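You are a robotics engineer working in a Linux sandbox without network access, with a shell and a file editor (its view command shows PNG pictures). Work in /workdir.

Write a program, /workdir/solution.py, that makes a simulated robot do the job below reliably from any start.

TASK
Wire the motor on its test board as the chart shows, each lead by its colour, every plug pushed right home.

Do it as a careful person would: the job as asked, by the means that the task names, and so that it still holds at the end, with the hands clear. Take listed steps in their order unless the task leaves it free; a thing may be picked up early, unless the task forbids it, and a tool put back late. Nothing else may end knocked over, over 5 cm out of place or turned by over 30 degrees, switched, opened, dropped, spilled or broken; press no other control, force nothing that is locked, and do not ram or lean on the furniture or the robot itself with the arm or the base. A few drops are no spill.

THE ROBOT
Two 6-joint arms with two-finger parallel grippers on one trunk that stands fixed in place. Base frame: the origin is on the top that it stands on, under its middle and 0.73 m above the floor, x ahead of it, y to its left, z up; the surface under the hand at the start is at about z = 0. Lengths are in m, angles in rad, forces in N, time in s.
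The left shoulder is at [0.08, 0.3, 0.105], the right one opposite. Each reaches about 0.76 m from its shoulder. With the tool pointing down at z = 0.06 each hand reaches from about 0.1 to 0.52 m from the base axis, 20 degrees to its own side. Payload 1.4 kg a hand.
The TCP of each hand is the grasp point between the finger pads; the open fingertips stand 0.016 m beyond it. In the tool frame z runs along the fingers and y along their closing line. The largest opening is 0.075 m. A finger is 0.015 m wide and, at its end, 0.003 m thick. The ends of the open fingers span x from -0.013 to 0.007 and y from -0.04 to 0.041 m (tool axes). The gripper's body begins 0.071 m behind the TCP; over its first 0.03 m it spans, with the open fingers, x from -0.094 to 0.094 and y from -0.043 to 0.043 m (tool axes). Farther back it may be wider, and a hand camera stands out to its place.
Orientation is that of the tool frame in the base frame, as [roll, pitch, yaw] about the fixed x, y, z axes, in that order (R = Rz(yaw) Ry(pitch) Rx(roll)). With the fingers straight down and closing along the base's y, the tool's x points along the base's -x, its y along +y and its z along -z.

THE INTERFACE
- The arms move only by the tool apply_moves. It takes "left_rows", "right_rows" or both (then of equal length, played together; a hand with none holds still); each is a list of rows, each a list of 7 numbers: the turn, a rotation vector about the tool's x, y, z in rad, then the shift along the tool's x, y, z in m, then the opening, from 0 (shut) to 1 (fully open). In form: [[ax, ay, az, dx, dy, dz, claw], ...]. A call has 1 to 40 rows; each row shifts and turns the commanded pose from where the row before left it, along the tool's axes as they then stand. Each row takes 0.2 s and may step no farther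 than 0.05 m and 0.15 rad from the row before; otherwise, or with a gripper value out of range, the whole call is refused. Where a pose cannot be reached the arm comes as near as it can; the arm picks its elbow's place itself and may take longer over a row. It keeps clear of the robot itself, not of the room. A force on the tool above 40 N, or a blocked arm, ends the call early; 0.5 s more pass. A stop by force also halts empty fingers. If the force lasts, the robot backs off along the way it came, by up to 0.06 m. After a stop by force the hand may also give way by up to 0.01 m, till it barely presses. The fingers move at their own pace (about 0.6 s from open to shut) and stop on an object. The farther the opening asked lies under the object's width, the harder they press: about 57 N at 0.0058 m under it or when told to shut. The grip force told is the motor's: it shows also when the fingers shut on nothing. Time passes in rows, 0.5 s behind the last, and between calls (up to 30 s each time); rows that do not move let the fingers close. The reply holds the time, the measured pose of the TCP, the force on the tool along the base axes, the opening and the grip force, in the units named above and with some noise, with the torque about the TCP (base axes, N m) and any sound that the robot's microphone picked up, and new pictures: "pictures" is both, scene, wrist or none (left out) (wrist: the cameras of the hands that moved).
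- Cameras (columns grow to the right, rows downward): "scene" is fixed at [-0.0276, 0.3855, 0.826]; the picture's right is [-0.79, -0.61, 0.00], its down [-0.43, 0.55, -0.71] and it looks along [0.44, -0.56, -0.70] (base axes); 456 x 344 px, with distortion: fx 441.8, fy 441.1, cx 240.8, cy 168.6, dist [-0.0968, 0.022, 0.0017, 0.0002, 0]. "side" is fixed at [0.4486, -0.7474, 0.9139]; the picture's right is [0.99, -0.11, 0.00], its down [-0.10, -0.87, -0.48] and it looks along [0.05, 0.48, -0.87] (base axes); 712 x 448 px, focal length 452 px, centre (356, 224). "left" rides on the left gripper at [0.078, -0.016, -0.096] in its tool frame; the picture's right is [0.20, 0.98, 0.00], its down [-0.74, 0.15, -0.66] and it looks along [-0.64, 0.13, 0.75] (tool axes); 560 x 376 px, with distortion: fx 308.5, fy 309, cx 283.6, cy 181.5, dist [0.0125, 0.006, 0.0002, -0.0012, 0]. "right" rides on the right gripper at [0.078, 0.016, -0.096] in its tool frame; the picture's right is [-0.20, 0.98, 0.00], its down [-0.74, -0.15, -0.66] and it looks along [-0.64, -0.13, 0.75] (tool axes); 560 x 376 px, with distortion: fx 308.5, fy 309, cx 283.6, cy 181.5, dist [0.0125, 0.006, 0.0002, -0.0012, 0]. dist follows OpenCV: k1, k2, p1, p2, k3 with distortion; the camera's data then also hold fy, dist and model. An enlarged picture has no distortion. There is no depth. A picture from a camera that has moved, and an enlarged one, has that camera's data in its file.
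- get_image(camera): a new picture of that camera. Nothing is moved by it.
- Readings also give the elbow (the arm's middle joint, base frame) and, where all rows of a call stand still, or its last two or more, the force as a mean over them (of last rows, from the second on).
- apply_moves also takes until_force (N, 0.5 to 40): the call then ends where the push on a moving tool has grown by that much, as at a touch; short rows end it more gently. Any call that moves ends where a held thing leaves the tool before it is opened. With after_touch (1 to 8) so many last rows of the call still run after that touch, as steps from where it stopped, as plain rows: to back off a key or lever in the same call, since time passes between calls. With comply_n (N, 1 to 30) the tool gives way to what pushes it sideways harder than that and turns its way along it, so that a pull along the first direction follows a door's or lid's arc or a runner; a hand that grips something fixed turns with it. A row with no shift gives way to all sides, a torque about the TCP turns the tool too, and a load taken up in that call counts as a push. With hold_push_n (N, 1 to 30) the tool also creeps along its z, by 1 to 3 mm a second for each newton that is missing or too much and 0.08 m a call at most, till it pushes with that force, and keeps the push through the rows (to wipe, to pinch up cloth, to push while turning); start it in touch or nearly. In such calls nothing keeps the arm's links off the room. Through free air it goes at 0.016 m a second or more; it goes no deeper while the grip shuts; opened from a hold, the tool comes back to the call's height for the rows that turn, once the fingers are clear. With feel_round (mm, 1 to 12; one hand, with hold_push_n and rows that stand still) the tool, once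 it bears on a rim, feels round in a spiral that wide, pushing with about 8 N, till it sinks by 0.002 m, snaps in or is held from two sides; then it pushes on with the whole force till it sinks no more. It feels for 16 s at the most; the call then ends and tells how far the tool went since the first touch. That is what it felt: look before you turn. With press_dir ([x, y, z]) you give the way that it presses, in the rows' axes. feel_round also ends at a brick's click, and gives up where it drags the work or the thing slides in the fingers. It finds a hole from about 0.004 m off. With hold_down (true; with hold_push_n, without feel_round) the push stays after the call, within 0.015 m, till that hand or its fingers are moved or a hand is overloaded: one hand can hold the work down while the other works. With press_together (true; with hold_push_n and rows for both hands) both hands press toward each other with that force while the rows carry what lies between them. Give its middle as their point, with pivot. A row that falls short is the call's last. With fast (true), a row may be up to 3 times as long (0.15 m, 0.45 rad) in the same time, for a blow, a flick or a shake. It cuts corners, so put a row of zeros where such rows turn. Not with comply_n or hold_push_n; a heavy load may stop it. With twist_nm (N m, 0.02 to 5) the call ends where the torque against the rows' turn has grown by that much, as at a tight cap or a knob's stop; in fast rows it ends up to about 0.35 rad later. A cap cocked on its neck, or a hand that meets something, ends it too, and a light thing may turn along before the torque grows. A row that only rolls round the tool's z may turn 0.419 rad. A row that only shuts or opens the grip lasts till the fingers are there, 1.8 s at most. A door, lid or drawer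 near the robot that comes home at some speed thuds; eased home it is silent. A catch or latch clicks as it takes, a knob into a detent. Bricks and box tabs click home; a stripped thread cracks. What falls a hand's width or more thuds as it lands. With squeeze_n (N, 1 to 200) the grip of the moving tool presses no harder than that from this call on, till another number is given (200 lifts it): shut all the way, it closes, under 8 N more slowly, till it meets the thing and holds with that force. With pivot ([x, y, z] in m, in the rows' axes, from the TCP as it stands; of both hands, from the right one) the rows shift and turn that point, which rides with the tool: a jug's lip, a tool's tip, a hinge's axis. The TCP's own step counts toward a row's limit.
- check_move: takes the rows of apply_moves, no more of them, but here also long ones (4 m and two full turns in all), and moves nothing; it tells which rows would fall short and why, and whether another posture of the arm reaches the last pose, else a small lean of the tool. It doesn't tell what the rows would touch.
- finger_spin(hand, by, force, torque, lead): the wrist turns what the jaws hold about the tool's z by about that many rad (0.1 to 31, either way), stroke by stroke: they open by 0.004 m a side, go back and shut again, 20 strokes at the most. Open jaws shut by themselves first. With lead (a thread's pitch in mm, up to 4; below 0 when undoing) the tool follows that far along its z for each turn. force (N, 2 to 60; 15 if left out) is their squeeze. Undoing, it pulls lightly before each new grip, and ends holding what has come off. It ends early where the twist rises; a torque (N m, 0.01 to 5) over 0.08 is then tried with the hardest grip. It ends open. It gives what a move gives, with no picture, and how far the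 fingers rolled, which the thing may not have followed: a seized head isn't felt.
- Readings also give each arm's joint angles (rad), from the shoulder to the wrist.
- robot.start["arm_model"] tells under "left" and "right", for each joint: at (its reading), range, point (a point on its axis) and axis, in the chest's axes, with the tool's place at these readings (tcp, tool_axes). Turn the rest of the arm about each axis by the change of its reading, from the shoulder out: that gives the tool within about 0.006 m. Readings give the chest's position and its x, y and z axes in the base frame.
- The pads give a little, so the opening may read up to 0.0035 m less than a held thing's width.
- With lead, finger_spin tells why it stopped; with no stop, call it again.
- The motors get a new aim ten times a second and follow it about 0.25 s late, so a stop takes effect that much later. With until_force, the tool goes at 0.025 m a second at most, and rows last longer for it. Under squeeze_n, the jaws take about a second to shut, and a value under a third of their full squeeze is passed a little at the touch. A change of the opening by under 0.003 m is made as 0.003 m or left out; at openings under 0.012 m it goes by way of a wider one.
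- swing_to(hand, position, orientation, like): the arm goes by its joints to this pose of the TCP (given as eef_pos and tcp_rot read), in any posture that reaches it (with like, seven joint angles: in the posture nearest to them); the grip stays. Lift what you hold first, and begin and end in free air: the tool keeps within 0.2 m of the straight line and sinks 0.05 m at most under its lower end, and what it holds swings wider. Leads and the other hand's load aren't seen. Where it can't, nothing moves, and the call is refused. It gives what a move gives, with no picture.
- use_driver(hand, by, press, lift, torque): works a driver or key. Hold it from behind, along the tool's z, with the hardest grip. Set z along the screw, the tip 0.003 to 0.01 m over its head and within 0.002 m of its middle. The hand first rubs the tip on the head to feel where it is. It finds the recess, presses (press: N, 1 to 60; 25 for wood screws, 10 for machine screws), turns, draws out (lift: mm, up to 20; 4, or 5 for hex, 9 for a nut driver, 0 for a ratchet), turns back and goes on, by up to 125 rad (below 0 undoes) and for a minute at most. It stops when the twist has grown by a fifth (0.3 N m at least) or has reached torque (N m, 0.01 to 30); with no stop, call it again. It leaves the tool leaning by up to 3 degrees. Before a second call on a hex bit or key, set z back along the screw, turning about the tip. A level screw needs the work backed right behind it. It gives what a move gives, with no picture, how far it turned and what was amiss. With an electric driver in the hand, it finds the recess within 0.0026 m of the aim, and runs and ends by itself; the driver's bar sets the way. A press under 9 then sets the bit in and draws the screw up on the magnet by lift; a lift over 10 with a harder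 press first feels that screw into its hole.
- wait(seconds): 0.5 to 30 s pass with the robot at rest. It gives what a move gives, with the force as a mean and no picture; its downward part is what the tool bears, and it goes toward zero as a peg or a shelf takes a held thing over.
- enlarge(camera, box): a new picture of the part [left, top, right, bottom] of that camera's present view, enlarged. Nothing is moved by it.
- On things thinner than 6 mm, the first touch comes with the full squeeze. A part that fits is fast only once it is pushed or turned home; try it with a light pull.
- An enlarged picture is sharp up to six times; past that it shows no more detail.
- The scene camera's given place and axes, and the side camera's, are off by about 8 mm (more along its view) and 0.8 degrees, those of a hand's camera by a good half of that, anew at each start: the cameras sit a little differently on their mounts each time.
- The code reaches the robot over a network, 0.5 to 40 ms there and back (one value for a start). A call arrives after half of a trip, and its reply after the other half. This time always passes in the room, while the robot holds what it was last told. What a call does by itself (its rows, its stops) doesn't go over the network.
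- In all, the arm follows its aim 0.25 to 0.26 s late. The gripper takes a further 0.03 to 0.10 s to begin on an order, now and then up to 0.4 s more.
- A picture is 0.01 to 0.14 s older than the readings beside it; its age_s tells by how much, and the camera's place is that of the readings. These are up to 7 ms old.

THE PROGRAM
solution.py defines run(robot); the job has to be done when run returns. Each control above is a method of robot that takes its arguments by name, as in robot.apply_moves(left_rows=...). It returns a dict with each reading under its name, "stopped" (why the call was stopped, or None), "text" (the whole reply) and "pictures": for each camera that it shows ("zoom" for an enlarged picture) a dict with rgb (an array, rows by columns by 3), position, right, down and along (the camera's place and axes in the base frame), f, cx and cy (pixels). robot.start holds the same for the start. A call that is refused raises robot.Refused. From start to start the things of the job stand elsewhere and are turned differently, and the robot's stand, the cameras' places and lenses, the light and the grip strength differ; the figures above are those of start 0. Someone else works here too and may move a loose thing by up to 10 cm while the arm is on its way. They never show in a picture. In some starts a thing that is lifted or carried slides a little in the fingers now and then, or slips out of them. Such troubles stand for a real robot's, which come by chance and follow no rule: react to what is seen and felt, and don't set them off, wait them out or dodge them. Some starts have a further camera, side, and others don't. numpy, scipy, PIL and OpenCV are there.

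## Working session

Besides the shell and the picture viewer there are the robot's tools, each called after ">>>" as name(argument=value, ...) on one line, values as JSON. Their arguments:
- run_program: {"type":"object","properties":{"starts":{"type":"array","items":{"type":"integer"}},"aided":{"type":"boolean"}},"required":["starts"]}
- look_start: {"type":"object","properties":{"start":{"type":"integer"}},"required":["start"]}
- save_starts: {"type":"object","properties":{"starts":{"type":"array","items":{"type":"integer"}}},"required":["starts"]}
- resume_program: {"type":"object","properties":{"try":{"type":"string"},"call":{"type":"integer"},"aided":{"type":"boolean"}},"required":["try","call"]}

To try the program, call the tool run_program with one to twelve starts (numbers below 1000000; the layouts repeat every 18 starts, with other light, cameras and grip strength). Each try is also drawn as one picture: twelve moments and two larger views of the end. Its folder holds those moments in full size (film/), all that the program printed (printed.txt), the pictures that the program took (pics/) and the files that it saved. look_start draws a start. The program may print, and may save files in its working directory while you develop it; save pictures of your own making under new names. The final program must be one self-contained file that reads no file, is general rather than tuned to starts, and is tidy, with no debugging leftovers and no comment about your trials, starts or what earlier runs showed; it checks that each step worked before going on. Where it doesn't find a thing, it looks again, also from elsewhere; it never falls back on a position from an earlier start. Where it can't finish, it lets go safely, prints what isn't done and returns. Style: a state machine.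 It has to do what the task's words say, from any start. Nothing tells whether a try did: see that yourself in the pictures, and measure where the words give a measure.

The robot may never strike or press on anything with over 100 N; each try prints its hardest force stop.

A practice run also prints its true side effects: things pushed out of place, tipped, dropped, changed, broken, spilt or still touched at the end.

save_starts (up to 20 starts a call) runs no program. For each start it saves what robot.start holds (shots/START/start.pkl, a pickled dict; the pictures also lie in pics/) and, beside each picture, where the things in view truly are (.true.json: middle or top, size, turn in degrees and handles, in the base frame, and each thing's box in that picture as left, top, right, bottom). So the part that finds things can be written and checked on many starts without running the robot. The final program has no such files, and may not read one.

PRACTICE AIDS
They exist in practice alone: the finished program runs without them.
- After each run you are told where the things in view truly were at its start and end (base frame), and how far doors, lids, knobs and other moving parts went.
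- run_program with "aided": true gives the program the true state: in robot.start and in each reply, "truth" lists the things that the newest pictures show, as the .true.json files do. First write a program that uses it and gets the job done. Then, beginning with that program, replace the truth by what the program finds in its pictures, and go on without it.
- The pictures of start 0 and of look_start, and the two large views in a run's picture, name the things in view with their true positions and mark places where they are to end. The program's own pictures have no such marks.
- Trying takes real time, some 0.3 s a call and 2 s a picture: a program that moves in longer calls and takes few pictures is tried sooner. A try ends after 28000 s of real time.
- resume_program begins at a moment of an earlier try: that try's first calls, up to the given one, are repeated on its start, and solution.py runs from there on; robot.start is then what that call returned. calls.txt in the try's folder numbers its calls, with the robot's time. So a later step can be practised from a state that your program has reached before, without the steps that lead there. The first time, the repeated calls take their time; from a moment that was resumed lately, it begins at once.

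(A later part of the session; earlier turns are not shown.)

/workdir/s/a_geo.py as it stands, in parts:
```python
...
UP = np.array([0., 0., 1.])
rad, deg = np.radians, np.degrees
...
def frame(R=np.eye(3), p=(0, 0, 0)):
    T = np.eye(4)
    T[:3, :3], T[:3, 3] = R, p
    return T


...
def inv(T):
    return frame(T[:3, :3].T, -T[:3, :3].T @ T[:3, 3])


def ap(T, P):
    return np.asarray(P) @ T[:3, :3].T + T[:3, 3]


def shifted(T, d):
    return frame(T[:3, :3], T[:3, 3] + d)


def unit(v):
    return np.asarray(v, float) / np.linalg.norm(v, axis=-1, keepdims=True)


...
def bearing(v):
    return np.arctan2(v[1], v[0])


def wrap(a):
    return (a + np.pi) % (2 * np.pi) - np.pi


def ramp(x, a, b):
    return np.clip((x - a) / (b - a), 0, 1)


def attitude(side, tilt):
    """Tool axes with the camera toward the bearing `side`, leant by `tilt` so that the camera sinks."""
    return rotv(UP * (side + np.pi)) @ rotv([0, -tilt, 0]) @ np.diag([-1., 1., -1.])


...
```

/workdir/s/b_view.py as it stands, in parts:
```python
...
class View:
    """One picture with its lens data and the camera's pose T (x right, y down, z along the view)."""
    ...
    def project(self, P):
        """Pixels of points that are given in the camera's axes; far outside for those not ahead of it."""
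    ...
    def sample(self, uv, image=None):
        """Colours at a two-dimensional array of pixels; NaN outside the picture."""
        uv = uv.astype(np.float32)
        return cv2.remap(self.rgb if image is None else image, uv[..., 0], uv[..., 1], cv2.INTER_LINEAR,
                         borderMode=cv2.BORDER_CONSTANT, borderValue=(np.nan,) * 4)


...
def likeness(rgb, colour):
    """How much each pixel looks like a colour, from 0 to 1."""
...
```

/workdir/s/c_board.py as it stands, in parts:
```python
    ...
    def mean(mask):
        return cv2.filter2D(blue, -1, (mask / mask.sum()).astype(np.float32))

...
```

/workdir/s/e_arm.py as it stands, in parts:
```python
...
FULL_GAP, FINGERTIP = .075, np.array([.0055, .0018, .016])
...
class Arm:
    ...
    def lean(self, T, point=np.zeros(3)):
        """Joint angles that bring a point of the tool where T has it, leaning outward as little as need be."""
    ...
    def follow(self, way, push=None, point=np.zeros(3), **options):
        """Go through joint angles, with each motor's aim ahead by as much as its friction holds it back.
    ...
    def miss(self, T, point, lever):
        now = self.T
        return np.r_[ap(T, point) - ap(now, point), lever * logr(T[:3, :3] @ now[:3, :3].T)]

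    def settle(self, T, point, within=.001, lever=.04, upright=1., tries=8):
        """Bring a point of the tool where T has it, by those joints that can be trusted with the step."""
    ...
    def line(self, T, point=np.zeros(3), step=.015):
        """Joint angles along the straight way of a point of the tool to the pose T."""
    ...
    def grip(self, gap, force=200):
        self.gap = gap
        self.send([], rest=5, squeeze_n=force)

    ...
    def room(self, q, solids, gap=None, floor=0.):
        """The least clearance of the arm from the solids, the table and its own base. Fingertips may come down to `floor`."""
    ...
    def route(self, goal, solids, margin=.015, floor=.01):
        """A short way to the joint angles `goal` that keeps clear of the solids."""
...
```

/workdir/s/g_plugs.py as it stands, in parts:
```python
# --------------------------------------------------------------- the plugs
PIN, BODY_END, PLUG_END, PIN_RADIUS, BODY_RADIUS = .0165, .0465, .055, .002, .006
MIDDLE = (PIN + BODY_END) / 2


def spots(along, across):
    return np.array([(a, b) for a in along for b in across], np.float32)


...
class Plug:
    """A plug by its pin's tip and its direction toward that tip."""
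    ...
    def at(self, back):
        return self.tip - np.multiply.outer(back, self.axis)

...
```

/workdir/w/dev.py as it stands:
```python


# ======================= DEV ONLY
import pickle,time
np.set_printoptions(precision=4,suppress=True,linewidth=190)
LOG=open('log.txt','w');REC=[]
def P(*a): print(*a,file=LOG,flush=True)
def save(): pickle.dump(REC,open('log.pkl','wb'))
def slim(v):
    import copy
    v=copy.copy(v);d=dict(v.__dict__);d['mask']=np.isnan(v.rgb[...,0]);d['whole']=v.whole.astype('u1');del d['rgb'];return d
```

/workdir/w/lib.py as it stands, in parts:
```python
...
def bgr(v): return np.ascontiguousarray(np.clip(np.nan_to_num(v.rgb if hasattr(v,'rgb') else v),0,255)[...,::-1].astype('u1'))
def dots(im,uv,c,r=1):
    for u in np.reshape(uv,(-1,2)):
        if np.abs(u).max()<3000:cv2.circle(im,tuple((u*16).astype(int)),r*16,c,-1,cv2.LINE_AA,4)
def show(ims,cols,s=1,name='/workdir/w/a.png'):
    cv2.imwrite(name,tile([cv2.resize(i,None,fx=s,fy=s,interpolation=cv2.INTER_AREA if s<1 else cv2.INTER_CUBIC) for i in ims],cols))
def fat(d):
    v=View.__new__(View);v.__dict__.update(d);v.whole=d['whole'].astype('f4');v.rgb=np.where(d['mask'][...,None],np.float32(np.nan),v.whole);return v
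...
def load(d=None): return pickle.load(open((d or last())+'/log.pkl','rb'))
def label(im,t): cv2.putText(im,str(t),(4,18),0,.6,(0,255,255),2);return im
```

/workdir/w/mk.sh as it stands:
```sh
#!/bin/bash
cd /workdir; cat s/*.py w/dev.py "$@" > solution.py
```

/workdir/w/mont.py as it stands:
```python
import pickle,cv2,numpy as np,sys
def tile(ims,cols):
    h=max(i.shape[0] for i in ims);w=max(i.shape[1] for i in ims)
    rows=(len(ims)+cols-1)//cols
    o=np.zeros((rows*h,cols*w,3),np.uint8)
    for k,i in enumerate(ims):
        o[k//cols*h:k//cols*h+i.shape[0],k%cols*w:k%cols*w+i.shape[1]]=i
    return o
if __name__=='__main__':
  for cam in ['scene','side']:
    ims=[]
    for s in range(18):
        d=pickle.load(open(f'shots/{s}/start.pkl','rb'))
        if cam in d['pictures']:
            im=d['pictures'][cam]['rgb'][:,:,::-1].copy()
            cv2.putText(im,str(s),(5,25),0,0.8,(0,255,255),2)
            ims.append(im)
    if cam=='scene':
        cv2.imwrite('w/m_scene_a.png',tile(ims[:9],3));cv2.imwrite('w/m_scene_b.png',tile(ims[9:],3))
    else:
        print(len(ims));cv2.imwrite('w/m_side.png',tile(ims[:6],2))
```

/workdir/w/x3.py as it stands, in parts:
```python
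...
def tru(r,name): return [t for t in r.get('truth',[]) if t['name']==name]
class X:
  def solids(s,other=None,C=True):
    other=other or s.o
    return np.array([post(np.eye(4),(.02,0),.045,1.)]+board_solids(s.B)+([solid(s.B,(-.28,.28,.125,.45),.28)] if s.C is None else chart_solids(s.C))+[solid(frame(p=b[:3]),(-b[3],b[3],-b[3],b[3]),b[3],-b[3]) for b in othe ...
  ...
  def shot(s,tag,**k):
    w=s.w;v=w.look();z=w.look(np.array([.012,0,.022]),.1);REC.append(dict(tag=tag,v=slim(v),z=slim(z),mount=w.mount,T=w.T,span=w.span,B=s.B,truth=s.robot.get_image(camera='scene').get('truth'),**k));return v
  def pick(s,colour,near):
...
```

View /workdir/w/a.png

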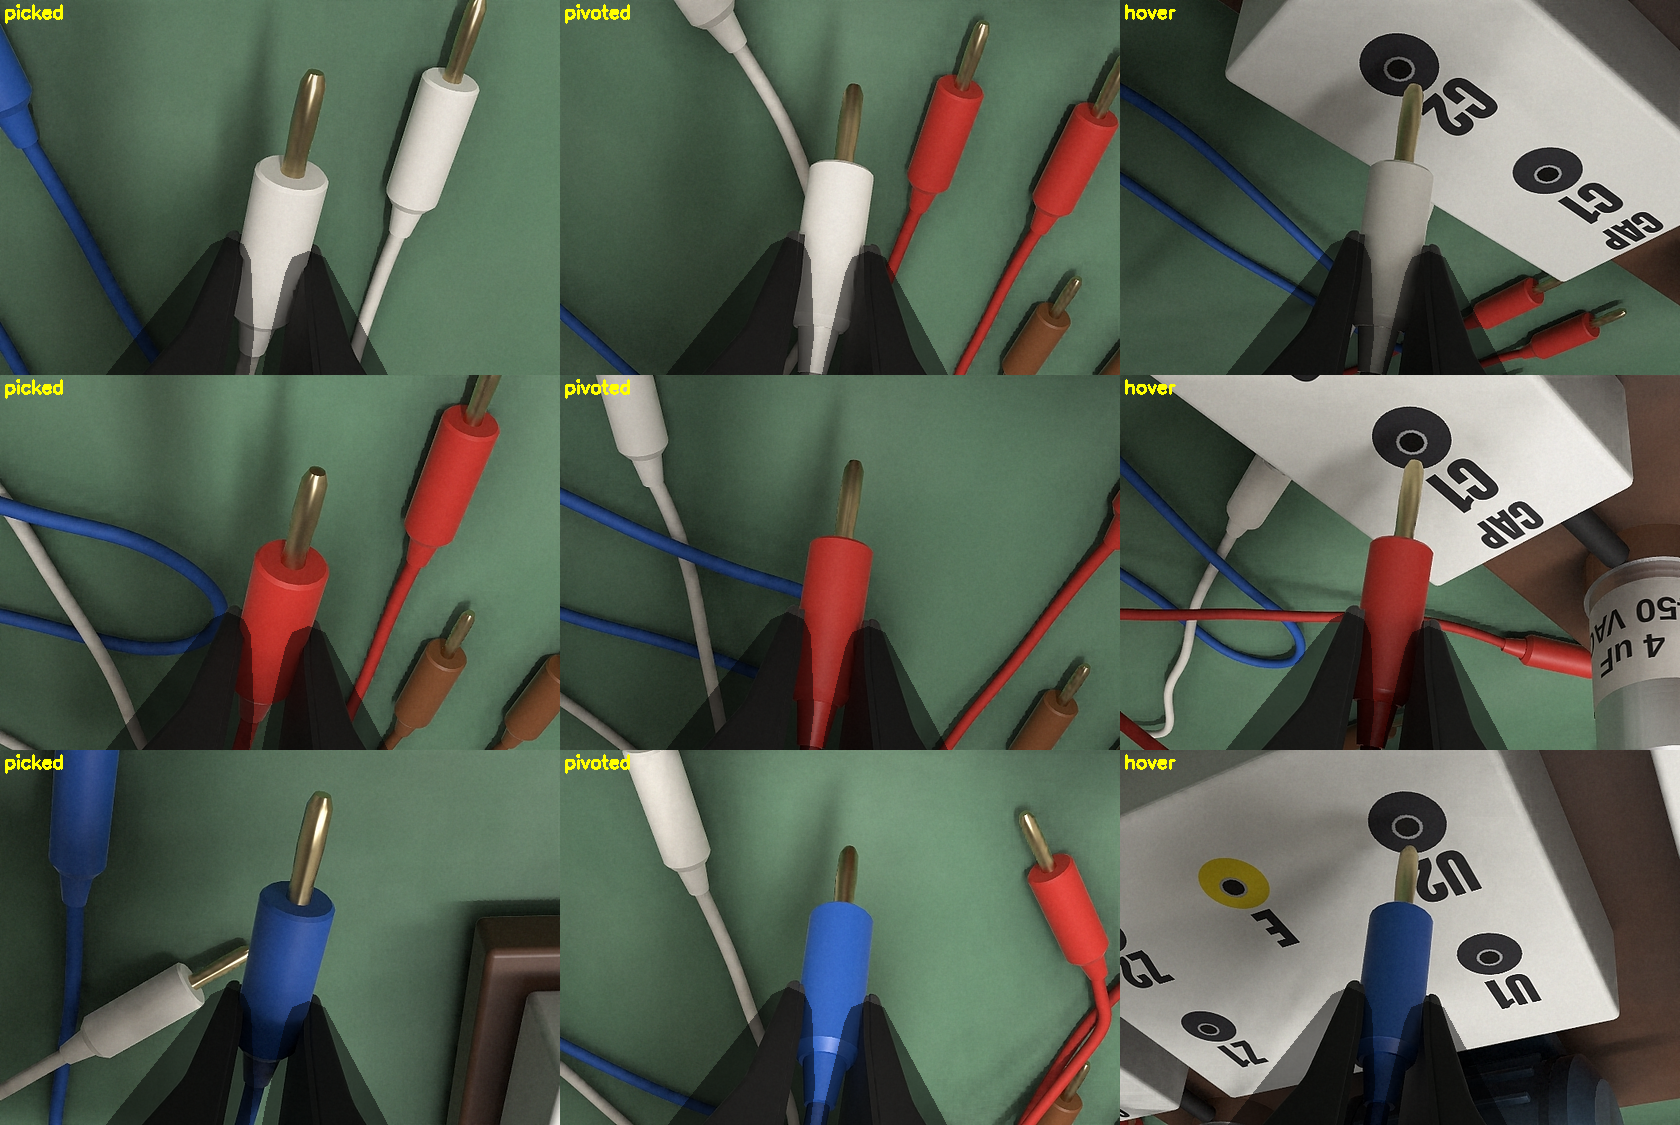

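```bash
cd /workdir; cat >> s/g_plugs.py <<'E'


def plug_points(tip, axis, marks):
    """Points of plugs seen from the origin; marks are (back from the tip, across the view, toward the tip's side of it)."""
    across = unit(np.cross(axis, tip))[..., None, :]
    tip, axis = tip[..., None, :], axis[..., None, :]
    middle = tip - marks[:, :1] * axis
    forward = np.cross(axis, across) * np.sign((middle * axis).sum(-1, keepdims=True))
    return middle + marks[:, 1:2] * across + marks[:, 2:] * forward


def plug_outline():
    """Marks on the outline of body and pin, each with a second one a little way along the outline."""
    pairs = [[(s, side * r, 0), (s + .0005, side * r, 0)] for side in (-1, 1)
             for r, stretch in ((BODY_RADIUS, np.linspace(PIN + .002, BODY_END - .002, 14)), (PIN_RADIUS, np.linspace(.004, .012, 4))) for s in stretch]
    for s, r, angles in ((PIN, RIM_RADIUS, (25, 35, 45, 55, 125, 135, 145, 155)), (BODY_END, -RIM_RADIUS, (20, 30, 40, 140, 150, 160)),
                         (0, TIP_RADIUS, (60, 75, 90, 105, 120))):
        pairs += [[(s, r * np.cos(a), r * np.sin(a)) for a in rad([b, b + 3])] for b in angles]
    return np.swapaxes(pairs, 0, 1)


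def match_plug(view, colour, guesses):
    """Of plugs in the camera's axes, the one that the colours of a picture bear out best."""
    maps = [cv2.GaussianBlur(likeness(view.whole, name), (0, 0), 2) for name in (colour, 'gold')]
    parts = [(0, spots([20, 25, 31, 37], [-4.5, 0, 4.5]), 1.), (0, spots([20, 25, 31], [-7.5, 7.5]), -.5), (0, spots([12], [-4.5, 4.5]), -.4),
             (1, spots([2, 5, 8], [0]), .6), (1, spots([-2.5], [0]), -.3)]
    score = sum(weight * np.nan_to_num(view.sample(view.project(plug_points(guesses.tip, guesses.axis, np.c_[p, 0 * p[:, 0]] / 1000)), maps[k])).mean(1)
                for k, p, weight in parts) + guesses.score
    return Plug(guesses.tip[score.argmax()], guesses.axis[score.argmax()], score.max())


def fit_plug(views, plug, penalty):
    """Fit a plug, in the camera's axes, to the edges that all views share. Its score is the share of the outline that agrees."""
    marks, view = plug_outline(), views[0]
    images = [np.sqrt(cv2.GaussianBlur(v.whole, (0, 0), .7) + 4) for v in views]
    scale = view.f[0] / np.linalg.norm(plug.tip)

    def moved(x):
        return Plug(plug.tip + x[:3], plug.axis + x[3:])

    def pixels(x, k=0):
        return view.project(plug_points(moved(x).tip, moved(x).axis, marks[k]))

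    x = np.zeros(6)
    for reach in scale * np.array([.003, .002, .0012, .0007]):
        uv = pixels(x)
        normal = unit(pixels(x, 1) - uv) @ [[0, 1], [-1, 0]]
        offsets = np.arange(-reach - 2, reach + 2, .5)
        slopes = [np.linalg.norm(np.gradient(np.nan_to_num(view.sample(uv[:, None] + normal[:, None] * offsets[:, None], image)), axis=1), axis=2)
                  for image in images]
        shared = np.sqrt(np.minimum(slopes, .4)).mean(0) * (1 - .4 * (offsets / reach) ** 2)
        peak = shared[:, 3:-3].argmax(1) + 3
        near = peak[:, None] + np.arange(-3, 4)
        mass = np.take_along_axis(np.sum(slopes, 0), near, 1) ** 2 + 1e-9
        found = uv + normal * ((mass * offsets[near]).sum(1) / mass.sum(1))[:, None]
        weight = ramp(shared.max(1), .2, .4)

        def misses(x):
            off = ((pixels(x) - found) * normal).sum(1) / (.5 + .08 * reach)
            return np.r_[weight * off / (1 + off ** 2) ** .35, penalty(moved(x)), x[3:] @ plug.axis / .01]

        x = least_squares(misses, x, x_scale=[.001] * 3 + [.02] * 3, ftol=1e-4).x
    result = moved(x)
    result.score = np.mean((np.abs(((pixels(x) - found) * normal).sum(1)) < 1) & (weight > .5))
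    return result


GRIP_POINT = np.array([.004, 0, .01])


def held_plug(angle, ahead, shift=np.zeros(3)):
    """A plug between the fingers: `angle` from their line toward the camera, its tip `ahead` of the grip."""
    axis = np.stack([np.sin(angle), 0 * angle, np.cos(angle)], -1)
    return Plug(GRIP_POINT + shift + np.asarray(ahead)[..., None] * axis, axis)


def find_held(views, mount, colour, angle, slack):
    """The plug between the fingers, in the tool's axes; it is expected within `slack` of `angle`."""
    a, ahead, y, off = np.reshape(np.meshgrid(angle + np.linspace(-slack, slack, 11), np.arange(.022, .048, .0012),
                                              np.linspace(-.002, .002, 5), np.linspace(-.004, .004, 3)), (4, -1))
    guesses = held_plug(a, ahead, np.c_[off * np.cos(a), y, -off * np.sin(a)])
    guesses = Plug(ap(inv(mount), guesses.tip), guesses.axis @ mount[:3, :3], -.05 * ((a - angle) / slack) ** 2 - .03 * (off / .004) ** 2)
    rough = max((match_plug(view, colour, guesses) for view in views), key=lambda plug: plug.score)

    def penalty(plug):
        plug = plug.moved(mount)
        off = np.cross(plug.tip - GRIP_POINT, plug.axis)[1]
        return [plug.at(.035)[1] / .0015, plug.axis[1] / .04, off / .005, wrap(np.arctan2(plug.axis[0], plug.axis[2]) - angle) / slack]

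    plug = fit_plug(views, rough, penalty).moved(mount)
    plug.score *= ramp(rough.score, .4, .7)
    return plug
E
sed -i 's/^MIDDLE = (PIN + BODY_END) \/ 2/MIDDLE, RIM_RADIUS, TIP_RADIUS = (PIN + BODY_END) \/ 2, .0058, .001/' s/g_plugs.py
cat > w/t9.py <<'E'
exec(open('w/lib.py').read())
R=load(sys.argv[1] if len(sys.argv)>1 else None);ims=[]
for r in R[1:]:
    if r['tag'] in('picked','pivoted','hover'):
        z=fat(r['z']);t=time.time();p=find_held([z],r['mount'],r['colour'],rad(90 if r['tag']=='picked' else 30),rad(25));t=time.time()-t
        c=p.moved(inv(r['mount']));im=cv2.resize(bgr(z.whole)[40:,200:380],None,fx=2,fy=2,interpolation=cv2.INTER_CUBIC)
        dots(im,(z.project(plug_points(c.tip,c.axis,plug_outline()[0]))-[200,40])*2+.5,(0,255,255));ims.append(label(im,r['tag']))
        print(r['tag'],(p.tip*1000).round(1),deg(np.arctan2(p.axis[0],p.axis[2])).round(1),deg(p.axis[1]).round(1),round(p.score,2),'ahead',((p.tip-GRIP_POINT)@p.axis*1000).round(1),'off',(np.cross(p.tip-GRIP_POINT,p.axis)[1]*1000).round(1),round(t,2))
show(ims,5,1)
E
python3 w/t9.py
```

```text
picked [39.8 -0.3  8.2] 96.3 -1.0 0.64 ahead 35.8 off 2.1 0.1
pivoted [22.9  0.4 41.8] 45.2 -0.0 0.75 ahead 35.9 off 9.2 0.11
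hover [22.3  0.3 43.4] 44.5 -2.1 0.6 ahead 36.6 off 10.3 0.1
picked [37.   0.6  7.2] 95.8 0.6 0.69 ahead 33.2 off 0.5 0.09
pivoted [22.7 -0.6 41.2] 43.4 -2.6 0.51 ahead 35.5 off 7.8 0.12
hover [21.1  0.9 47.9] 36.0 0.8 0.65 ahead 40.7 off 8.4 0.1
picked [42.5  0.2 12.4] 86.7 0.1 0.82 ahead 38.6 off 0.2 0.09
pivoted [16.2  0.6 50.5] 28.1 -0.8 0.56 ahead 41.5 off 8.3 0.08
hover [18.9  0.6 48. ] 26.2 0.6 0.78 ahead 40.6 off 3.4 0.1
```

View /workdir/w/a.png

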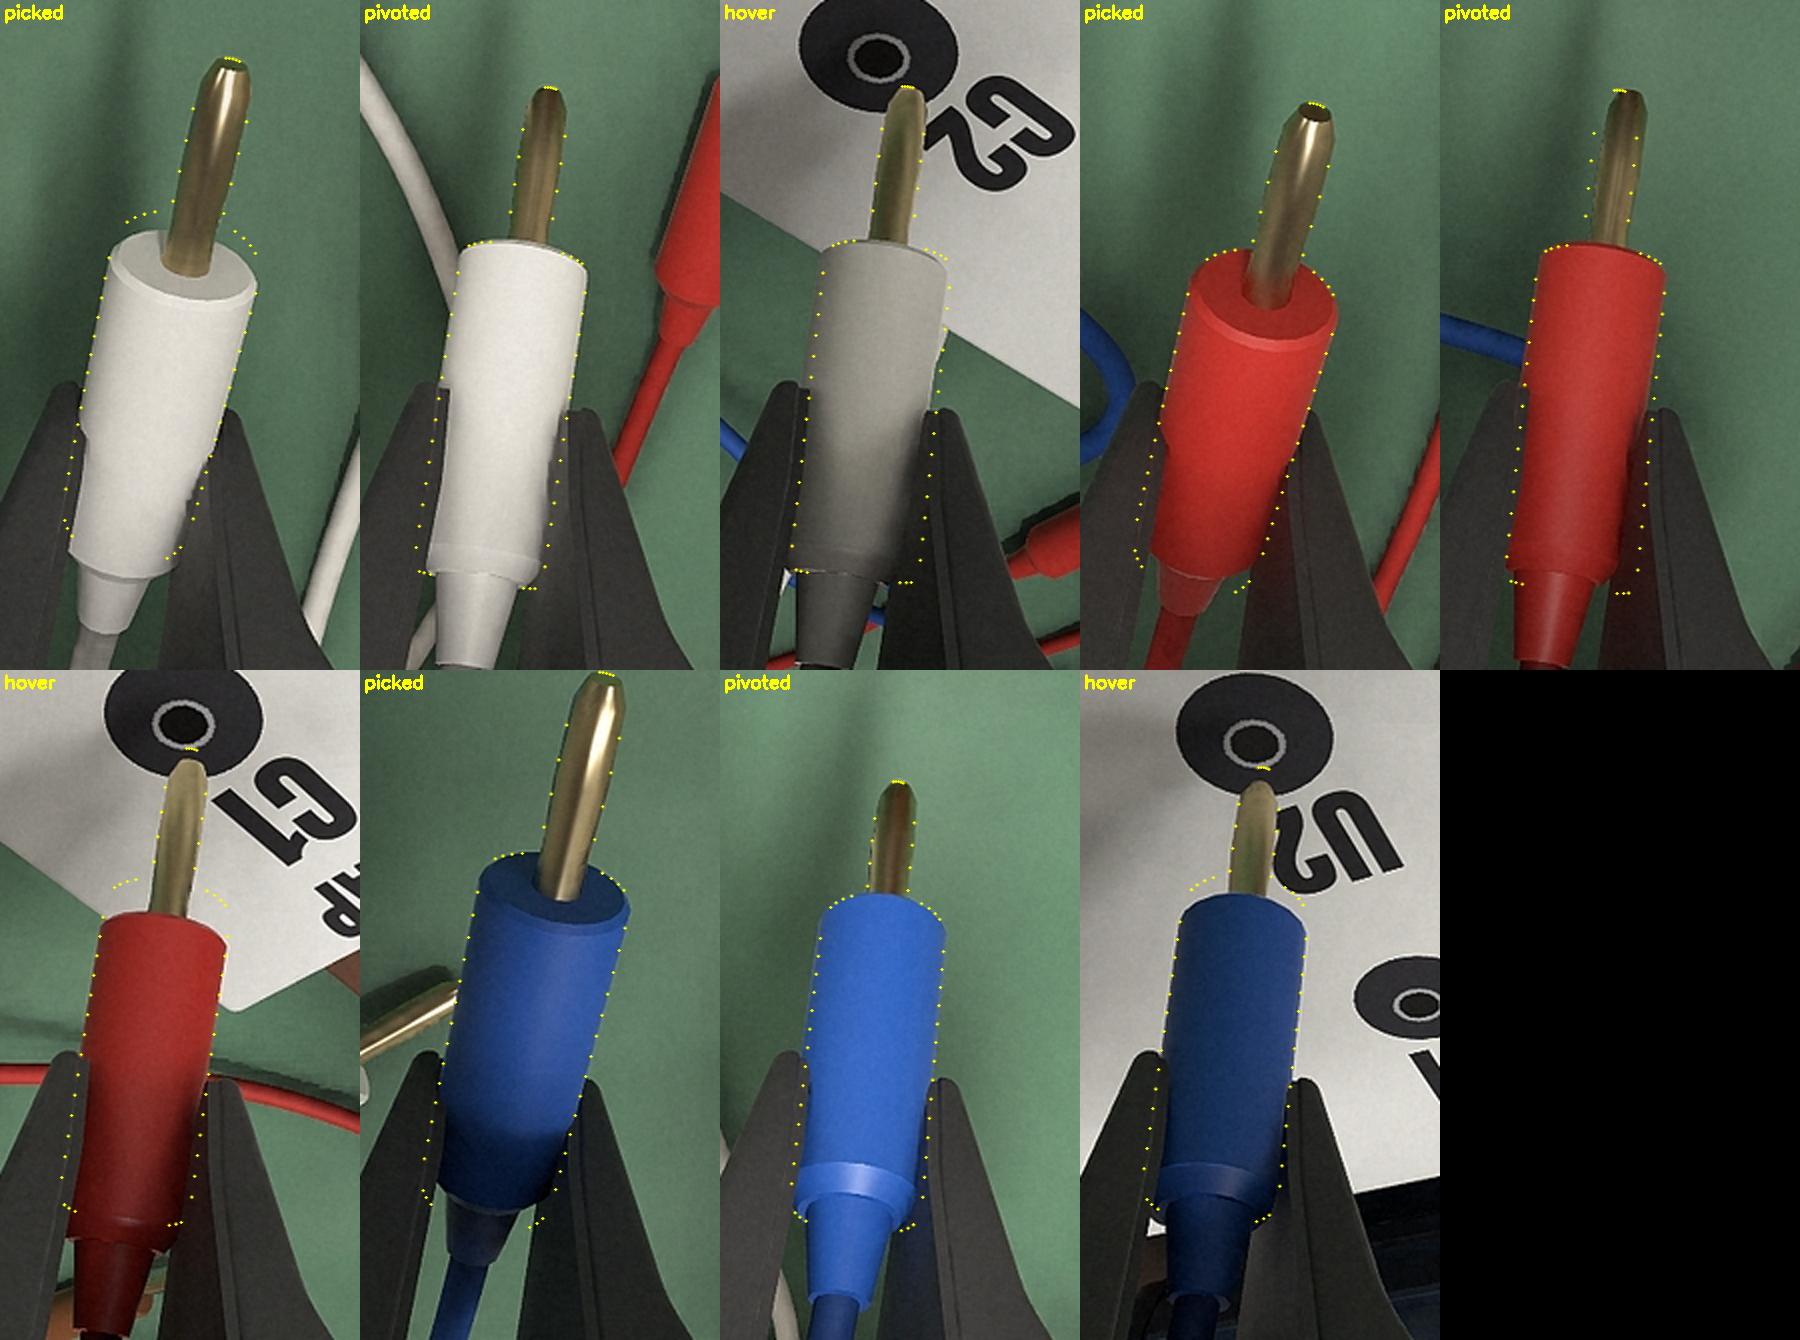

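```bash
cd /workdir; sed -n '1,/^def run/p' w/x3.py | sed '$d' > w/xbase.py; cat > w/x4.py <<'E'
def run(robot):
  try:
    x=X(robot);w=x.w;k=0
    for colour,name,sq in(('white','C2',1),('red','C1',2)):
        t=min(tru(robot.get_image(camera='scene'),colour+' plug'),key=lambda t:np.linalg.norm(np.array(t['centre'])-w.base));P(t['centre'])
        p=Plug(np.array(t['centre'])-.0275*x.B[:3,0],-x.B[:3,0]);held=x.pick(colour,p)
        w.follow(w.line(shifted(w.T,-UP*.02)))
        s=x;B=s.B;n=-B[:3,0];a0=np.arctan2(held.axis[0],held.axis[2]);G=np.array([.004,0,.010]);L=(held.tip-G)@held.axis-PIN_RADIUS;S=s.solids()
        corner=ap(B,[.165+PIN_RADIUS,.014,PIN_RADIUS])
        def at(theta,tilt,lift=0,back=0):
            R=attitude(bearing(n),tilt);return frame(R,corner+L*(UP*np.cos(theta)-n*np.sin(theta))+UP*lift-n*back-R@G)
        th0=rad(78);t0=max(a0-th0,0);th0=a0-t0
        w.follow(w.route(w.lean(at(th0,t0,.03,.012)),S),pace=.7);w.follow(w.line(at(th0,t0,.003,.008)),pace=.5);P('pre',w.settle(at(th0,t0,.003,.008),held.tip,.002),deg(t0),w.room(w.q,S))
        w.follow(w.line(at(th0,t0,.001,0),step=.004),push=2*n,point=held.tip,pace=.3)
        w.grip(0,sq);P('light',w.span,w.squeeze)
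        ths=np.linspace(th0,rad(12),13)[1:];ts=np.linspace(t0,rad(5),13)[1:]
        w.follow([w.lean(at(a,b),G) for a,b in zip(ths,ts)],push=[2.5*n-1.*UP*np.cos(a) for a in ths],point=G,pace=.3)
        for F in(2.5,4,5.5,7):
            w.follow([w.lean(at(ths[-1],ts[-1]),G)],push=F*n,point=G,pace=.3);P('arc',F,w.miss(at(ths[-1],ts[-1]),G,57)*[1000,1000,1000,1,1,1],w.span,w.squeeze,w.reply[w.hand+'_contact_force'])
            zoom(robot,'side' if 0 else 'scene',corner+UP*.03,.06,robot.start['pictures']['scene'])
        w.grip(0);w.follow(w.line(shifted(w.T,UP*.04-n*.03)),pace=.5);P('gap',w.span);s.shot('pivoted',colour=colour)
        u,v=w.lens.project(ap(inv(w.mount),[.008,0,.022])).astype(int).tolist()
        for box in([u-45,v-75,u+45,v+75],[u-46,v-70,u+46,v-8],[u-46,v+8,u+46,v+70]):
            r=robot.enlarge(camera=w.hand,box=box)['pictures']['zoom'];P(r['rgb'].shape,r['f']);REC.append(dict(tag='big',z=slim(View(r)),mount=w.mount,colour=colour))
        R=attitude(bearing(w.base-p.tip),.2);w.follow(w.route(w.lean(frame(R,p.at(.06)+UP*.05)),x.solids(),floor=.03));w.grip(.04);w.follow(w.line(shifted(w.T,UP*.06)))
  except Trouble as e:P('TROUBLE',e)
  finally:save()
E
cat >> w/dev.py <<'E'
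def zoom(robot,cam,pt,half,p):
    v=np.array(pt)-p['position'];z=v@p['along']
    u,w=p['cx']+p['f']*(v@p['right'])/z,p['cy']+p['f']*(v@p['down'])/z;h=p['f']*half/z
    H,W=p['rgb'].shape[:2];a=H/W;u=np.clip(u,h,W-h);w=np.clip(w,h*a,H-h*a)
    return robot.enlarge(camera=cam,box=[int(u-h),int(w-h*a),int(u+h),int(w+h*a)])
E
w/mk.sh w/xbase.py w/x4.py
```

```text
(no output)
```

>>> run_program(starts=[13], aided=true)

```text
start 13: the program ran to its end; ended at 136 s after 100 calls; force stops 0; side effects: none; picture: runs/022_start13/film.png
truly, at the start (base frame, m): brown lead middle [0.406, -0.268, 0.002]; brown plug middle [0.396, -0.154, 0.006], turned 2.0 degrees; brown plug middle [0.432, -0.157, 0.006], turned -2.0 degrees; blue lead middle [0.194, -0.201, 0.003]; blue plug middle [0.134, -0.103, 0.006], turned 23.0 degrees; blue plug middle [0.167, -0.09, 0.006], turned 21.0 degrees; green lead middle [0.532, -0.261, 0.002]; green plug middle [0.486, -0.156, 0.006], turned 21.0 degrees; green plug middle [0.52, -0.147, 0.006], turned 17.0 degrees; red lead middle [0.359, -0.196, 0.002]; red plug middle [0.343, -0.082, 0.006], turned 62.0 degrees; red plug middle [0.379, -0.083, 0.006], turned 173.0 degrees; white lead middle [0.239, -0.214, 0.003]; white plug middle [0.227, -0.1, 0.006], turned 1.0 degrees; white plug middle [0.262, -0.102, 0.006], turned -3.0 degrees; motor test board middle [0.292, 0.136, 0.048], turned -90.0 degrees
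truly, at the end (base frame, m): brown lead middle [0.406, -0.268, 0.002]; brown plug middle [0.396, -0.154, 0.006], turned -2.0 degrees; brown plug middle [0.432, -0.157, 0.006], turned -2.0 degrees; blue lead middle [0.229, -0.183, 0.003]; blue plug middle [0.139, -0.111, 0.006], turned 45.0 degrees; blue plug middle [0.165, -0.088, 0.006], turned 44.0 degrees; green lead middle [0.532, -0.261, 0.002]; green plug middle [0.486, -0.156, 0.006], turned 21.0 degrees; green plug middle [0.52, -0.147, 0.006], turned 17.0 degrees; red lead middle [0.378, -0.183, 0.012]; red plug middle [0.349, -0.079, 0.006], turned 42.0 degrees; red plug middle [0.399, -0.072, 0.006], turned -6.0 degrees; white lead middle [0.272, -0.167, 0.005]; white plug middle [0.215, -0.068, 0.008], turned 67.0 degrees; white plug middle [0.258, -0.055, 0.006], turned 20.0 degrees; motor test board middle [0.292, 0.136, 0.048], turned -90.0 degrees
```

```bash
cd /workdir; tail -n +13 $(ls -d runs/* | tail -1)/log.txt | cut -c1-200; cat > w/t8.py <<'E'
exec(open('w/lib.py').read())
show([bgr(fat(r['z'])) for r in load() if r['tag']=='big'],3,1)
E
python3 w/t8.py
```

```text
[0.227, -0.1, 0.006]
lying 0.0 [ 0.2282 -0.106   0.006 ] 85.0 1.8931026
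lying 0.0 [ 0.2252 -0.107   0.006 ] 85.0 1.8514949
settle 0.0014937521883886709
down [ 0.3511 -1.8197 -0.6228 -0.3703 -0.2701  0.0311] [0.2, 0.1, 6.1]
gap 0.0105 57.9 [ 1.7184 -1.5229 -0.4247 -0.2936 -0.6739  0.0878] [0.0386 0.0018 0.0106] [ 1.     -0.0015  0.0041]
pre 0.0009651241737854557 11.764541029067011 0.00667747947689201
light 0.0114 5.5
arc 2.5 [-1.9102 -4.295  -4.2367 -0.7068  0.418  -0.3712] 0.0114 4.9 [0.5, -0.2, 0.2]
arc 4 [-1.3001 -4.2997 -3.4406 -0.7076  0.3523 -0.3089] 0.0114 5.6 [1.0, -2.7, 4.8]
arc 5.5 [-1.3447 -6.1496 -1.9515 -1.0992  0.3678 -0.254 ] 0.0114 4.6 [0.6, -2.4, 4.5]
arc 7 [ -1.484  -10.6962  -2.8814  -2.3236   0.7013  -0.2799] 0.0114 4.6 [-1.9, 0.2, 1.8]
gap 0.0105
(375, 560, 3) 774.5
(375, 560, 3) 1876.6
(375, 560, 3) 1871.7
[0.343, -0.082, 0.006]
lying 6.000000000000001 [ 0.3422 -0.089   0.006 ] 85.0 1.8310043
lying 9.0 [ 0.3442 -0.087   0.006 ] 85.0 1.774679
settle 0.0014680223645200362
down [ 3.4074 -2.1113  1.5671 -0.7487 -0.6343  0.3728] [-1.4, 0.0, 6.4]
gap 0.0105 57.5 [ 2.591  -1.4928  1.5615 -0.6177 -0.425   0.2833] [0.0381 0.0025 0.0034] [ 0.9892 -0.0049 -0.1464]
pre 0.0011793780246959961 20.41755128956691 0.006314986908797953
light 0.0114 6.5
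arc 2.5 [-0.9572 -0.5461 -2.4284 -0.0287  0.6214  0.0116] 0.0114 4.5 [-0.5, 0.2, 1.0]
arc 4 [-0.395  -4.6389 -3.5325 -0.8251  0.1382  0.0501] 0.0114 4.8 [-1.8, 0.9, 2.6]
arc 5.5 [ 0.0149 -5.1489 -3.2406 -0.8793  0.1332 -0.2922] 0.0114 5.3 [-1.1, -2.2, 3.7]
arc 7 [-0.1911 -8.8697 -3.4555 -1.8847  0.2832 -0.1935] 0.0114 5.7 [-0.5, -2.8, 5.4]
gap 0.0105
(375, 560, 3) 774.5
(375, 560, 3) 1876.6
(375, 560, 3) 1871.7
```

View /workdir/w/a.png

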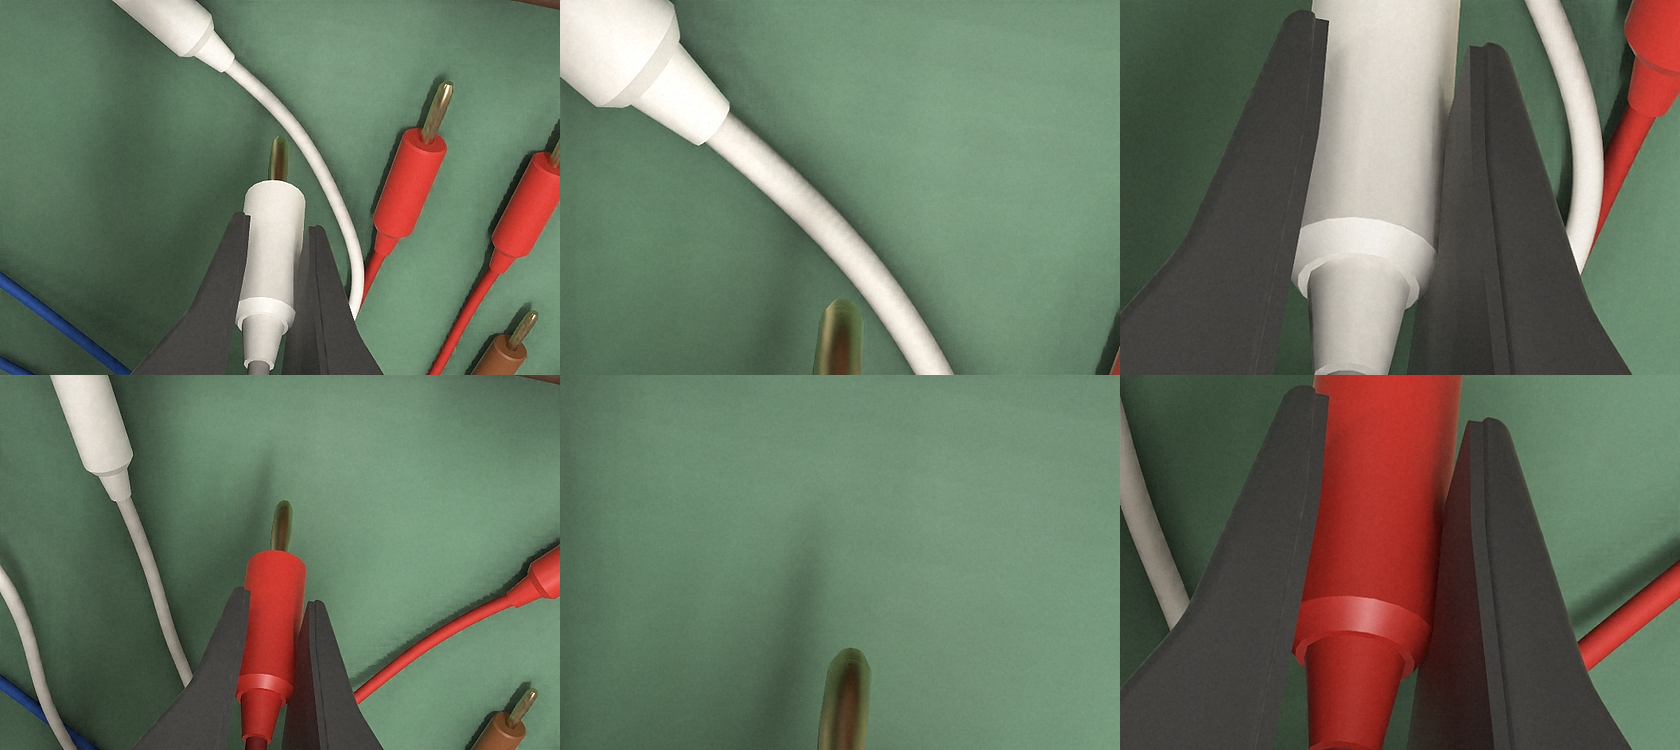

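```bash
cd /workdir; python3 - <<'E'
p='s/g_plugs.py';s=open(p).read()
s=s[:s.index("def plug_points(")]+'''def plug_points(tip, axis, marks):
    """Points of plugs seen from the origin. A mark is: back from the tip, across the view, toward the camera, toward the tip's outline."""
    across = unit(np.cross(axis, tip))[..., None, :]
    tip, axis = tip[..., None, :], axis[..., None, :]
    middle = tip - marks[:, :1] * axis
    away = np.sign((middle * axis).sum(-1, keepdims=True))
    return middle + marks[:, 1:2] * across + (marks[:, 2:3] + away * marks[:, 3:]) * np.cross(axis, across)


def plug_edges(profile=PROFILE):
    """Marks on the plug's outline and ridges, each with a second one a little way along its edge."""
    tip, nose, root, front, shoulder, taper, rear, cone, end = profile
    pairs = []
    for a, b, count in ((nose, root, 5), (shoulder, taper, 14), (cone, end, 4)):
        pairs += [[(*(a + (t + dt) * (b - a)) * [1, side], 0, 0) for dt in (0, .02)] for t in np.linspace(.12, .85, count) for side in (-1, 1)]
    for (s, r), angles in ((front, (35, 45, 55, 62, 118, 125, 135, 145)), (tip, (60, 75, 90, 105, 120))):
        pairs += [[(s, r * np.cos(a), 0, r * np.sin(a)) for a in rad([b, b + 3])] for b in angles]
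    for (s, r), angles in ((taper, range(45, 136, 15)), (rear, range(45, 136, 15)), (end, (65, 90, 115))):
        pairs += [[(s, r * np.cos(a), r * np.sin(a), 0) for a in rad([b, b + 3])] for b in angles]
    return np.swapaxes(pairs, 0, 1)


def match_plugs(view, colour, guesses):
    """How well the colours of a picture bear out each of many plugs, given in the camera's axes."""
    maps = [cv2.GaussianBlur(likeness(view.whole, name), (0, 0), 2) for name in (colour, 'gold')]
    parts = [(0, spots([20, 23, 26, 32], [-4.5, 0, 4.5]), 1.), (0, spots([20, 23, 26], [-7.5, 7.5]), -.5), (0, spots([11], [-4.5, 4.5]), -.4),
             (1, spots([2, 5, 8], [0]), .5), (1, spots([-3], [0]), -.3)]
    return sum(weight * np.nan_to_num(view.sample(view.project(plug_points(guesses.tip, guesses.axis, np.c_[p, 0 * p] / 1000)), maps[k])).mean(1)
               for k, p, weight in parts)


def trace_plug(view, images, plug, marks, reach):
    """Near each mark the edge that the images share: its pixel, its normal and how distinct it is."""
    uv, beside = (view.project(plug_points(plug.tip, plug.axis, m)) for m in marks)
    normal = unit(beside - uv) @ [[0, 1], [-1, 0]]
    offsets = np.arange(-reach - 2, reach + 2, .5)
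    slopes = [np.nan_to_num(np.linalg.norm(np.gradient(view.sample(uv[:, None] + normal[:, None] * offsets[:, None], image), axis=1), axis=2))
              for image in images]
    slope = np.sum(slopes, 0)
    shared = np.sqrt(np.minimum(slopes, .3)).mean(0) * (1 - .4 * (offsets / reach) ** 2) * (slope == ndi.maximum_filter1d(slope, 5, axis=1))
    near = shared[:, 3:-3].argmax(1)[:, None] + np.arange(7)
    mass = np.take_along_axis(slope, near, 1) ** 3 + 1e-12
    return uv + normal * ((mass * offsets[near]).sum(1) / mass.sum(1))[:, None], normal, ramp(shared.max(1), .15, .35)


def fit_plug(view, images, plug, marks, penalty):
    """Fit a plug, in the camera's axes, to the edges of the images. Its score is the share of the marks that agree."""
    for reach in view.f[0] / np.linalg.norm(plug.tip) * np.array([.003, .002, .0013, .0008, .0005]):
        found, normal, weight = trace_plug(view, images, plug, marks, reach)

        def misses(x):
            guess = Plug(plug.tip + x[:3], plug.axis + x[3:])
            off = ((view.project(plug_points(guess.tip, guess.axis, marks[0])) - found) * normal).sum(1) / (.13 * reach)
            return np.r_[weight * np.sign(off) * np.sqrt(np.log1p(off ** 2)), penalty(guess), x[3:] @ plug.axis / .01]

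        fit = least_squares(misses, np.zeros(6), x_scale=[.001] * 3 + [.02] * 3, method='lm', ftol=1e-3)
        plug = Plug(plug.tip + fit.x[:3], plug.axis + fit.x[3:])
    off = ((view.project(plug_points(plug.tip, plug.axis, marks[0])) - found) * normal).sum(1)
    plug.score = np.mean(weight / (1 + (off / .6) ** 2)) - .01 * np.sum(np.square(penalty(plug)))
    return plug


GRIP_POINT = np.array([.004, 0, .01])


def grip_angle(plug):
    """How far a held plug is turned from the fingers' line toward the camera."""
    return np.arctan2(plug.axis[0], plug.axis[2])


def find_held(views, mount, colour, angle, slack):
    """The plug between the fingers, in the tool's axes, from views of one and the same part of the camera's picture."""
    images = [np.sqrt(cv2.GaussianBlur(view.whole, (0, 0), .7) + 4) for view in views]
    ahead, y, off = np.reshape(np.meshgrid(np.arange(.02, .048, .001), np.linspace(-.002, .002, 7), np.linspace(-.004, .004, 3)), (3, -1, 1))

    def penalty(plug):
        plug = plug.moved(mount)
        return [plug.at(.035)[1] / .0015, plug.axis[1] / .025, np.cross(plug.tip - GRIP_POINT, plug.axis)[1] / .005, (grip_angle(plug) - angle) / slack]

    fits = []
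    for a in angle + np.linspace(-slack, slack, 1 + int(slack / .1)):
        axis = np.array([np.sin(a), 0, np.cos(a)])
        guesses = Plug(GRIP_POINT + ahead * axis + y * [0, 1, 0] + off * np.cross(axis, [0, 1, 0]), axis + 0 * y)
        guesses = Plug(ap(inv(mount), guesses.tip), guesses.axis @ mount[:3, :3])
        scores = np.mean([match_plugs(view, colour, guesses) for view in views], 0) - .05 * (off[:, 0] / .004) ** 2
        rough, marks = Plug(guesses.tip[scores.argmax()], guesses.axis[0]), plug_edges()
        P = ap(mount, plug_points(rough.tip, rough.axis, marks[0]))
        covered = (np.abs(marks[0, :, 1]) > .0052) & (P[:, 2] < FINGERTIP[2] + .002) & (P[:, 0] < .011)
        fits.append(fit_plug(views[0], images, rough, marks[:, ~covered], penalty).moved(mount))
        fits[-1].score *= ramp(scores.max(), .3, .6)
    return max(fits, key=lambda plug: plug.score)
'''
a=s.index("PIN, BODY_END");b=s.index("def spots")
s=s[:a]+'''# The plug's side, from the pin's tip to the cable: how far back, and the radius there.
PROFILE = np.array([(0, 1.1), (2.5, 2), (17.5, 2), (17.5, 5.6), (18, 6), (44, 6), (46, 5), (46, 4), (55, 2.7)]) / 1000
PIN_RADIUS, BODY_RADIUS, MIDDLE = .002, .006, .0315


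'''+s[b:]
open(p,'w').write(s)
E
cat > w/t9.py <<'E'
exec(open('w/lib.py').read())
ims=[];D=[]
for d in sys.argv[1:]:
  for r in load(d)[1:]:
    if r['tag'] in('picked','pivoted','hover'):
        z=fat(r['z']);t=time.time();p=find_held([z],r['mount'],r['colour'],rad(90 if r['tag']=='picked' else 22),rad(30));t=time.time()-t
        c=p.moved(inv(r['mount']));im=cv2.resize(bgr(z.whole)[40:,215:365],None,fx=2,fy=2,interpolation=cv2.INTER_CUBIC)
        dots(im,(z.project(plug_points(c.tip,c.axis,plug_edges()[0]))-[215,40])*2+.5,(0,255,255));ims.append(label(im,r['tag']));D.append((z,c,r['mount']))
        print(r['tag'],(p.tip*1000).round(1),deg(grip_angle(p)).round(1),deg(p.axis[1]).round(1),round(p.score,2),'ahead',((p.tip-GRIP_POINT)@p.axis*1000).round(1),'off',(np.cross(p.tip-GRIP_POINT,p.axis)[1]*1000).round(1),round(t,2))
show(ims,7,.9)
if os.environ.get('BA'):
  prof=PROFILE.copy()
  def mk(x):
    p=PROFILE.copy();p[0,1]+=x[0];p[1:3,1]+=x[1];p[2:5,0]+=x[2];p[5,0]+=x[3];p[6:8,0]+=x[4];p[6,1]+=x[5];p[7,1]+=x[6];p[8,0]+=x[7];p[8,1]+=x[8];p[3,1]+=x[9];return p
  X=np.zeros(10+6*len(D))
  def pl(X,i): x=X[10+6*i:16+6*i];return Plug(D[i][1].tip+x[:3],D[i][1].axis+x[3:])
  for reach in(8,6,4,3,3,2.5):
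    O=[]
    for i,(z,c,M) in enumerate(D):
        marks=plug_edges(mk(X));p=pl(X,i);Pt=ap(M,plug_points(p.tip,p.axis,marks[0]));cov=(np.abs(marks[0,:,1])>.0052)&(Pt[:,2]<.018)&(Pt[:,0]<.011)
        f,n,w=trace_plug(z,[np.sqrt(cv2.GaussianBlur(z.whole,(0,0),.7)+4)],p,marks,reach);O.append((f,n,w*~cov))
    def res(X):
        m=plug_edges(mk(X))[0];o=[X[:10]/.002]
        for i,(z,c,M) in enumerate(D):
            p=pl(X,i);f,n,w=O[i];off=((z.project(plug_points(p.tip,p.axis,m))-f)*n).sum(1)/(.15*reach);t=p.moved(M)
            o+=[w*np.sign(off)*np.sqrt(np.log1p(off**2)),[t.at(.035)[1]/.001,t.axis[1]/.02,X[13+6*i:16+6*i]@c.axis/.01]]
        return np.concatenate(o)
    r=least_squares(res,X,x_scale=np.r_[[.001]*10,([.001]*3+[.02]*3)*len(D)],method='lm',ftol=1e-4);X=r.x;print(reach,r.cost,(mk(X)*1000).round(2).tolist())
  for i,(z,c,M) in enumerate(D):p=pl(X,i).moved(M);print((p.tip*1000).round(1),deg(grip_angle(p)).round(1),deg(p.axis[1]).round(1))
E
BA=1 python3 w/t9.py runs/021_start13 runs/022_start13
```

```text
picked [38.7  0.  11.3] 89.6 -0.3 0.59 ahead 34.7 off 1.0 0.73
pivoted [21.4  0.7 45.1] 39.7 0.3 0.46 ahead 38.1 off 9.0 0.89
hover [26.  -0.2 34.3] 34.8 0.2 0.47 ahead 32.5 off -4.1 0.94
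picked [37.4  0.1  3.3] 101.2 -0.2 0.56 ahead 34.0 off -0.1 0.94
pivoted [21.2  0.8 45.1] 40.0 0.8 0.58 ahead 37.9 off 9.4 0.98
hover [26.2  0.1 37. ] 43.2 0.2 0.55 ahead 34.9 off 2.3 0.91
picked [43.6 -0.4  6.8] 98.5 -1.2 0.58 ahead 39.6 off 2.7 1.0
pivoted [13.7  0.9 49.1] 13.7 1.5 0.46 ahead 40.3 off -0.2 0.67
hover [20.6  0.2 43.9] 27.9 0.1 0.59 ahead 37.7 off 1.2 0.47
picked [40.  -0.   9.9] 90.1 -0.3 0.57 ahead 36.0 off -0.0 0.48
pivoted [12.  -1.  32.6] 10.0 0.8 0.46 ahead 23.7 off -4.0 0.49
picked [36.1  0.2  4.4] 100.2 -0.1 0.6 ahead 32.6 off 0.2 0.49
pivoted [13.9 -1.  33.1] 13.5 0.7 0.42 ahead 24.7 off -4.2 0.5
8 207.2748238481887 [[0.0, 1.09], [2.5, 1.89], [16.96, 1.89], [16.96, 5.74], [17.46, 6.0], [44.06, 6.0], [46.17, 4.59], [46.17, 4.15], [54.94, 2.53]]
6 209.2859180693428 [[0.0, 0.7], [2.5, 1.89], [17.04, 1.89], [17.04, 5.69], [17.54, 6.0], [44.66, 6.0], [46.82, 4.4], [46.82, 3.98], [55.1, 2.6]]
4 267.57735119836593 [[0.0, 0.51], [2.5, 1.89], [16.99, 1.89], [16.99, 5.53], [17.49, 6.0], [44.84, 6.0], [46.97, 4.38], [46.97, 3.86], [55.13, 2.63]]
3 278.6395027379846 [[0.0, 0.38], [2.5, 1.89], [16.96, 1.89], [16.96, 5.47], [17.46, 6.0], [44.82, 6.0], [46.93, 4.41], [46.93, 3.79], [55.04, 2.6]]
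3 265.73618293925836 [[0.0, 0.34], [2.5, 1.89], [16.99, 1.89], [16.99, 5.46], [17.49, 6.0], [44.89, 6.0], [47.0, 4.44], [47.0, 3.8], [55.1, 2.61]]
2.5 286.02713794686565 [[0.0, 0.32], [2.5, 1.89], [16.99, 1.89], [16.99, 5.46], [17.49, 6.0], [44.87, 6.0], [46.98, 4.44], [46.98, 3.77], [55.07, 2.61]]
[39.4 -0.1 10.2] 89.8 -0.4
[23.1  0.4 41.9] 42.4 0.2
[23.3  0.4 41.7] 42.4 0.2
[37.7  0.   3.7] 100.8 -0.3
[22.5  0.6 43. ] 43.4 0.6
[24.1  0.5 41.7] 48.5 0.1
[43.  -0.3  9. ] 95.5 -1.3
[12.9  1.  50.4] 12.5 1.3
[19.9  0.3 46.7] 28.8 -0.1
[40.4 -0.   9.7] 89.7 -0.3
[ 4.2  0.4 48.7] 16.4 -0.0
[36.4  0.2  4.9] 99.9 -0.2
[ 5.9  0.8 50.7] 22.5 0.5
```

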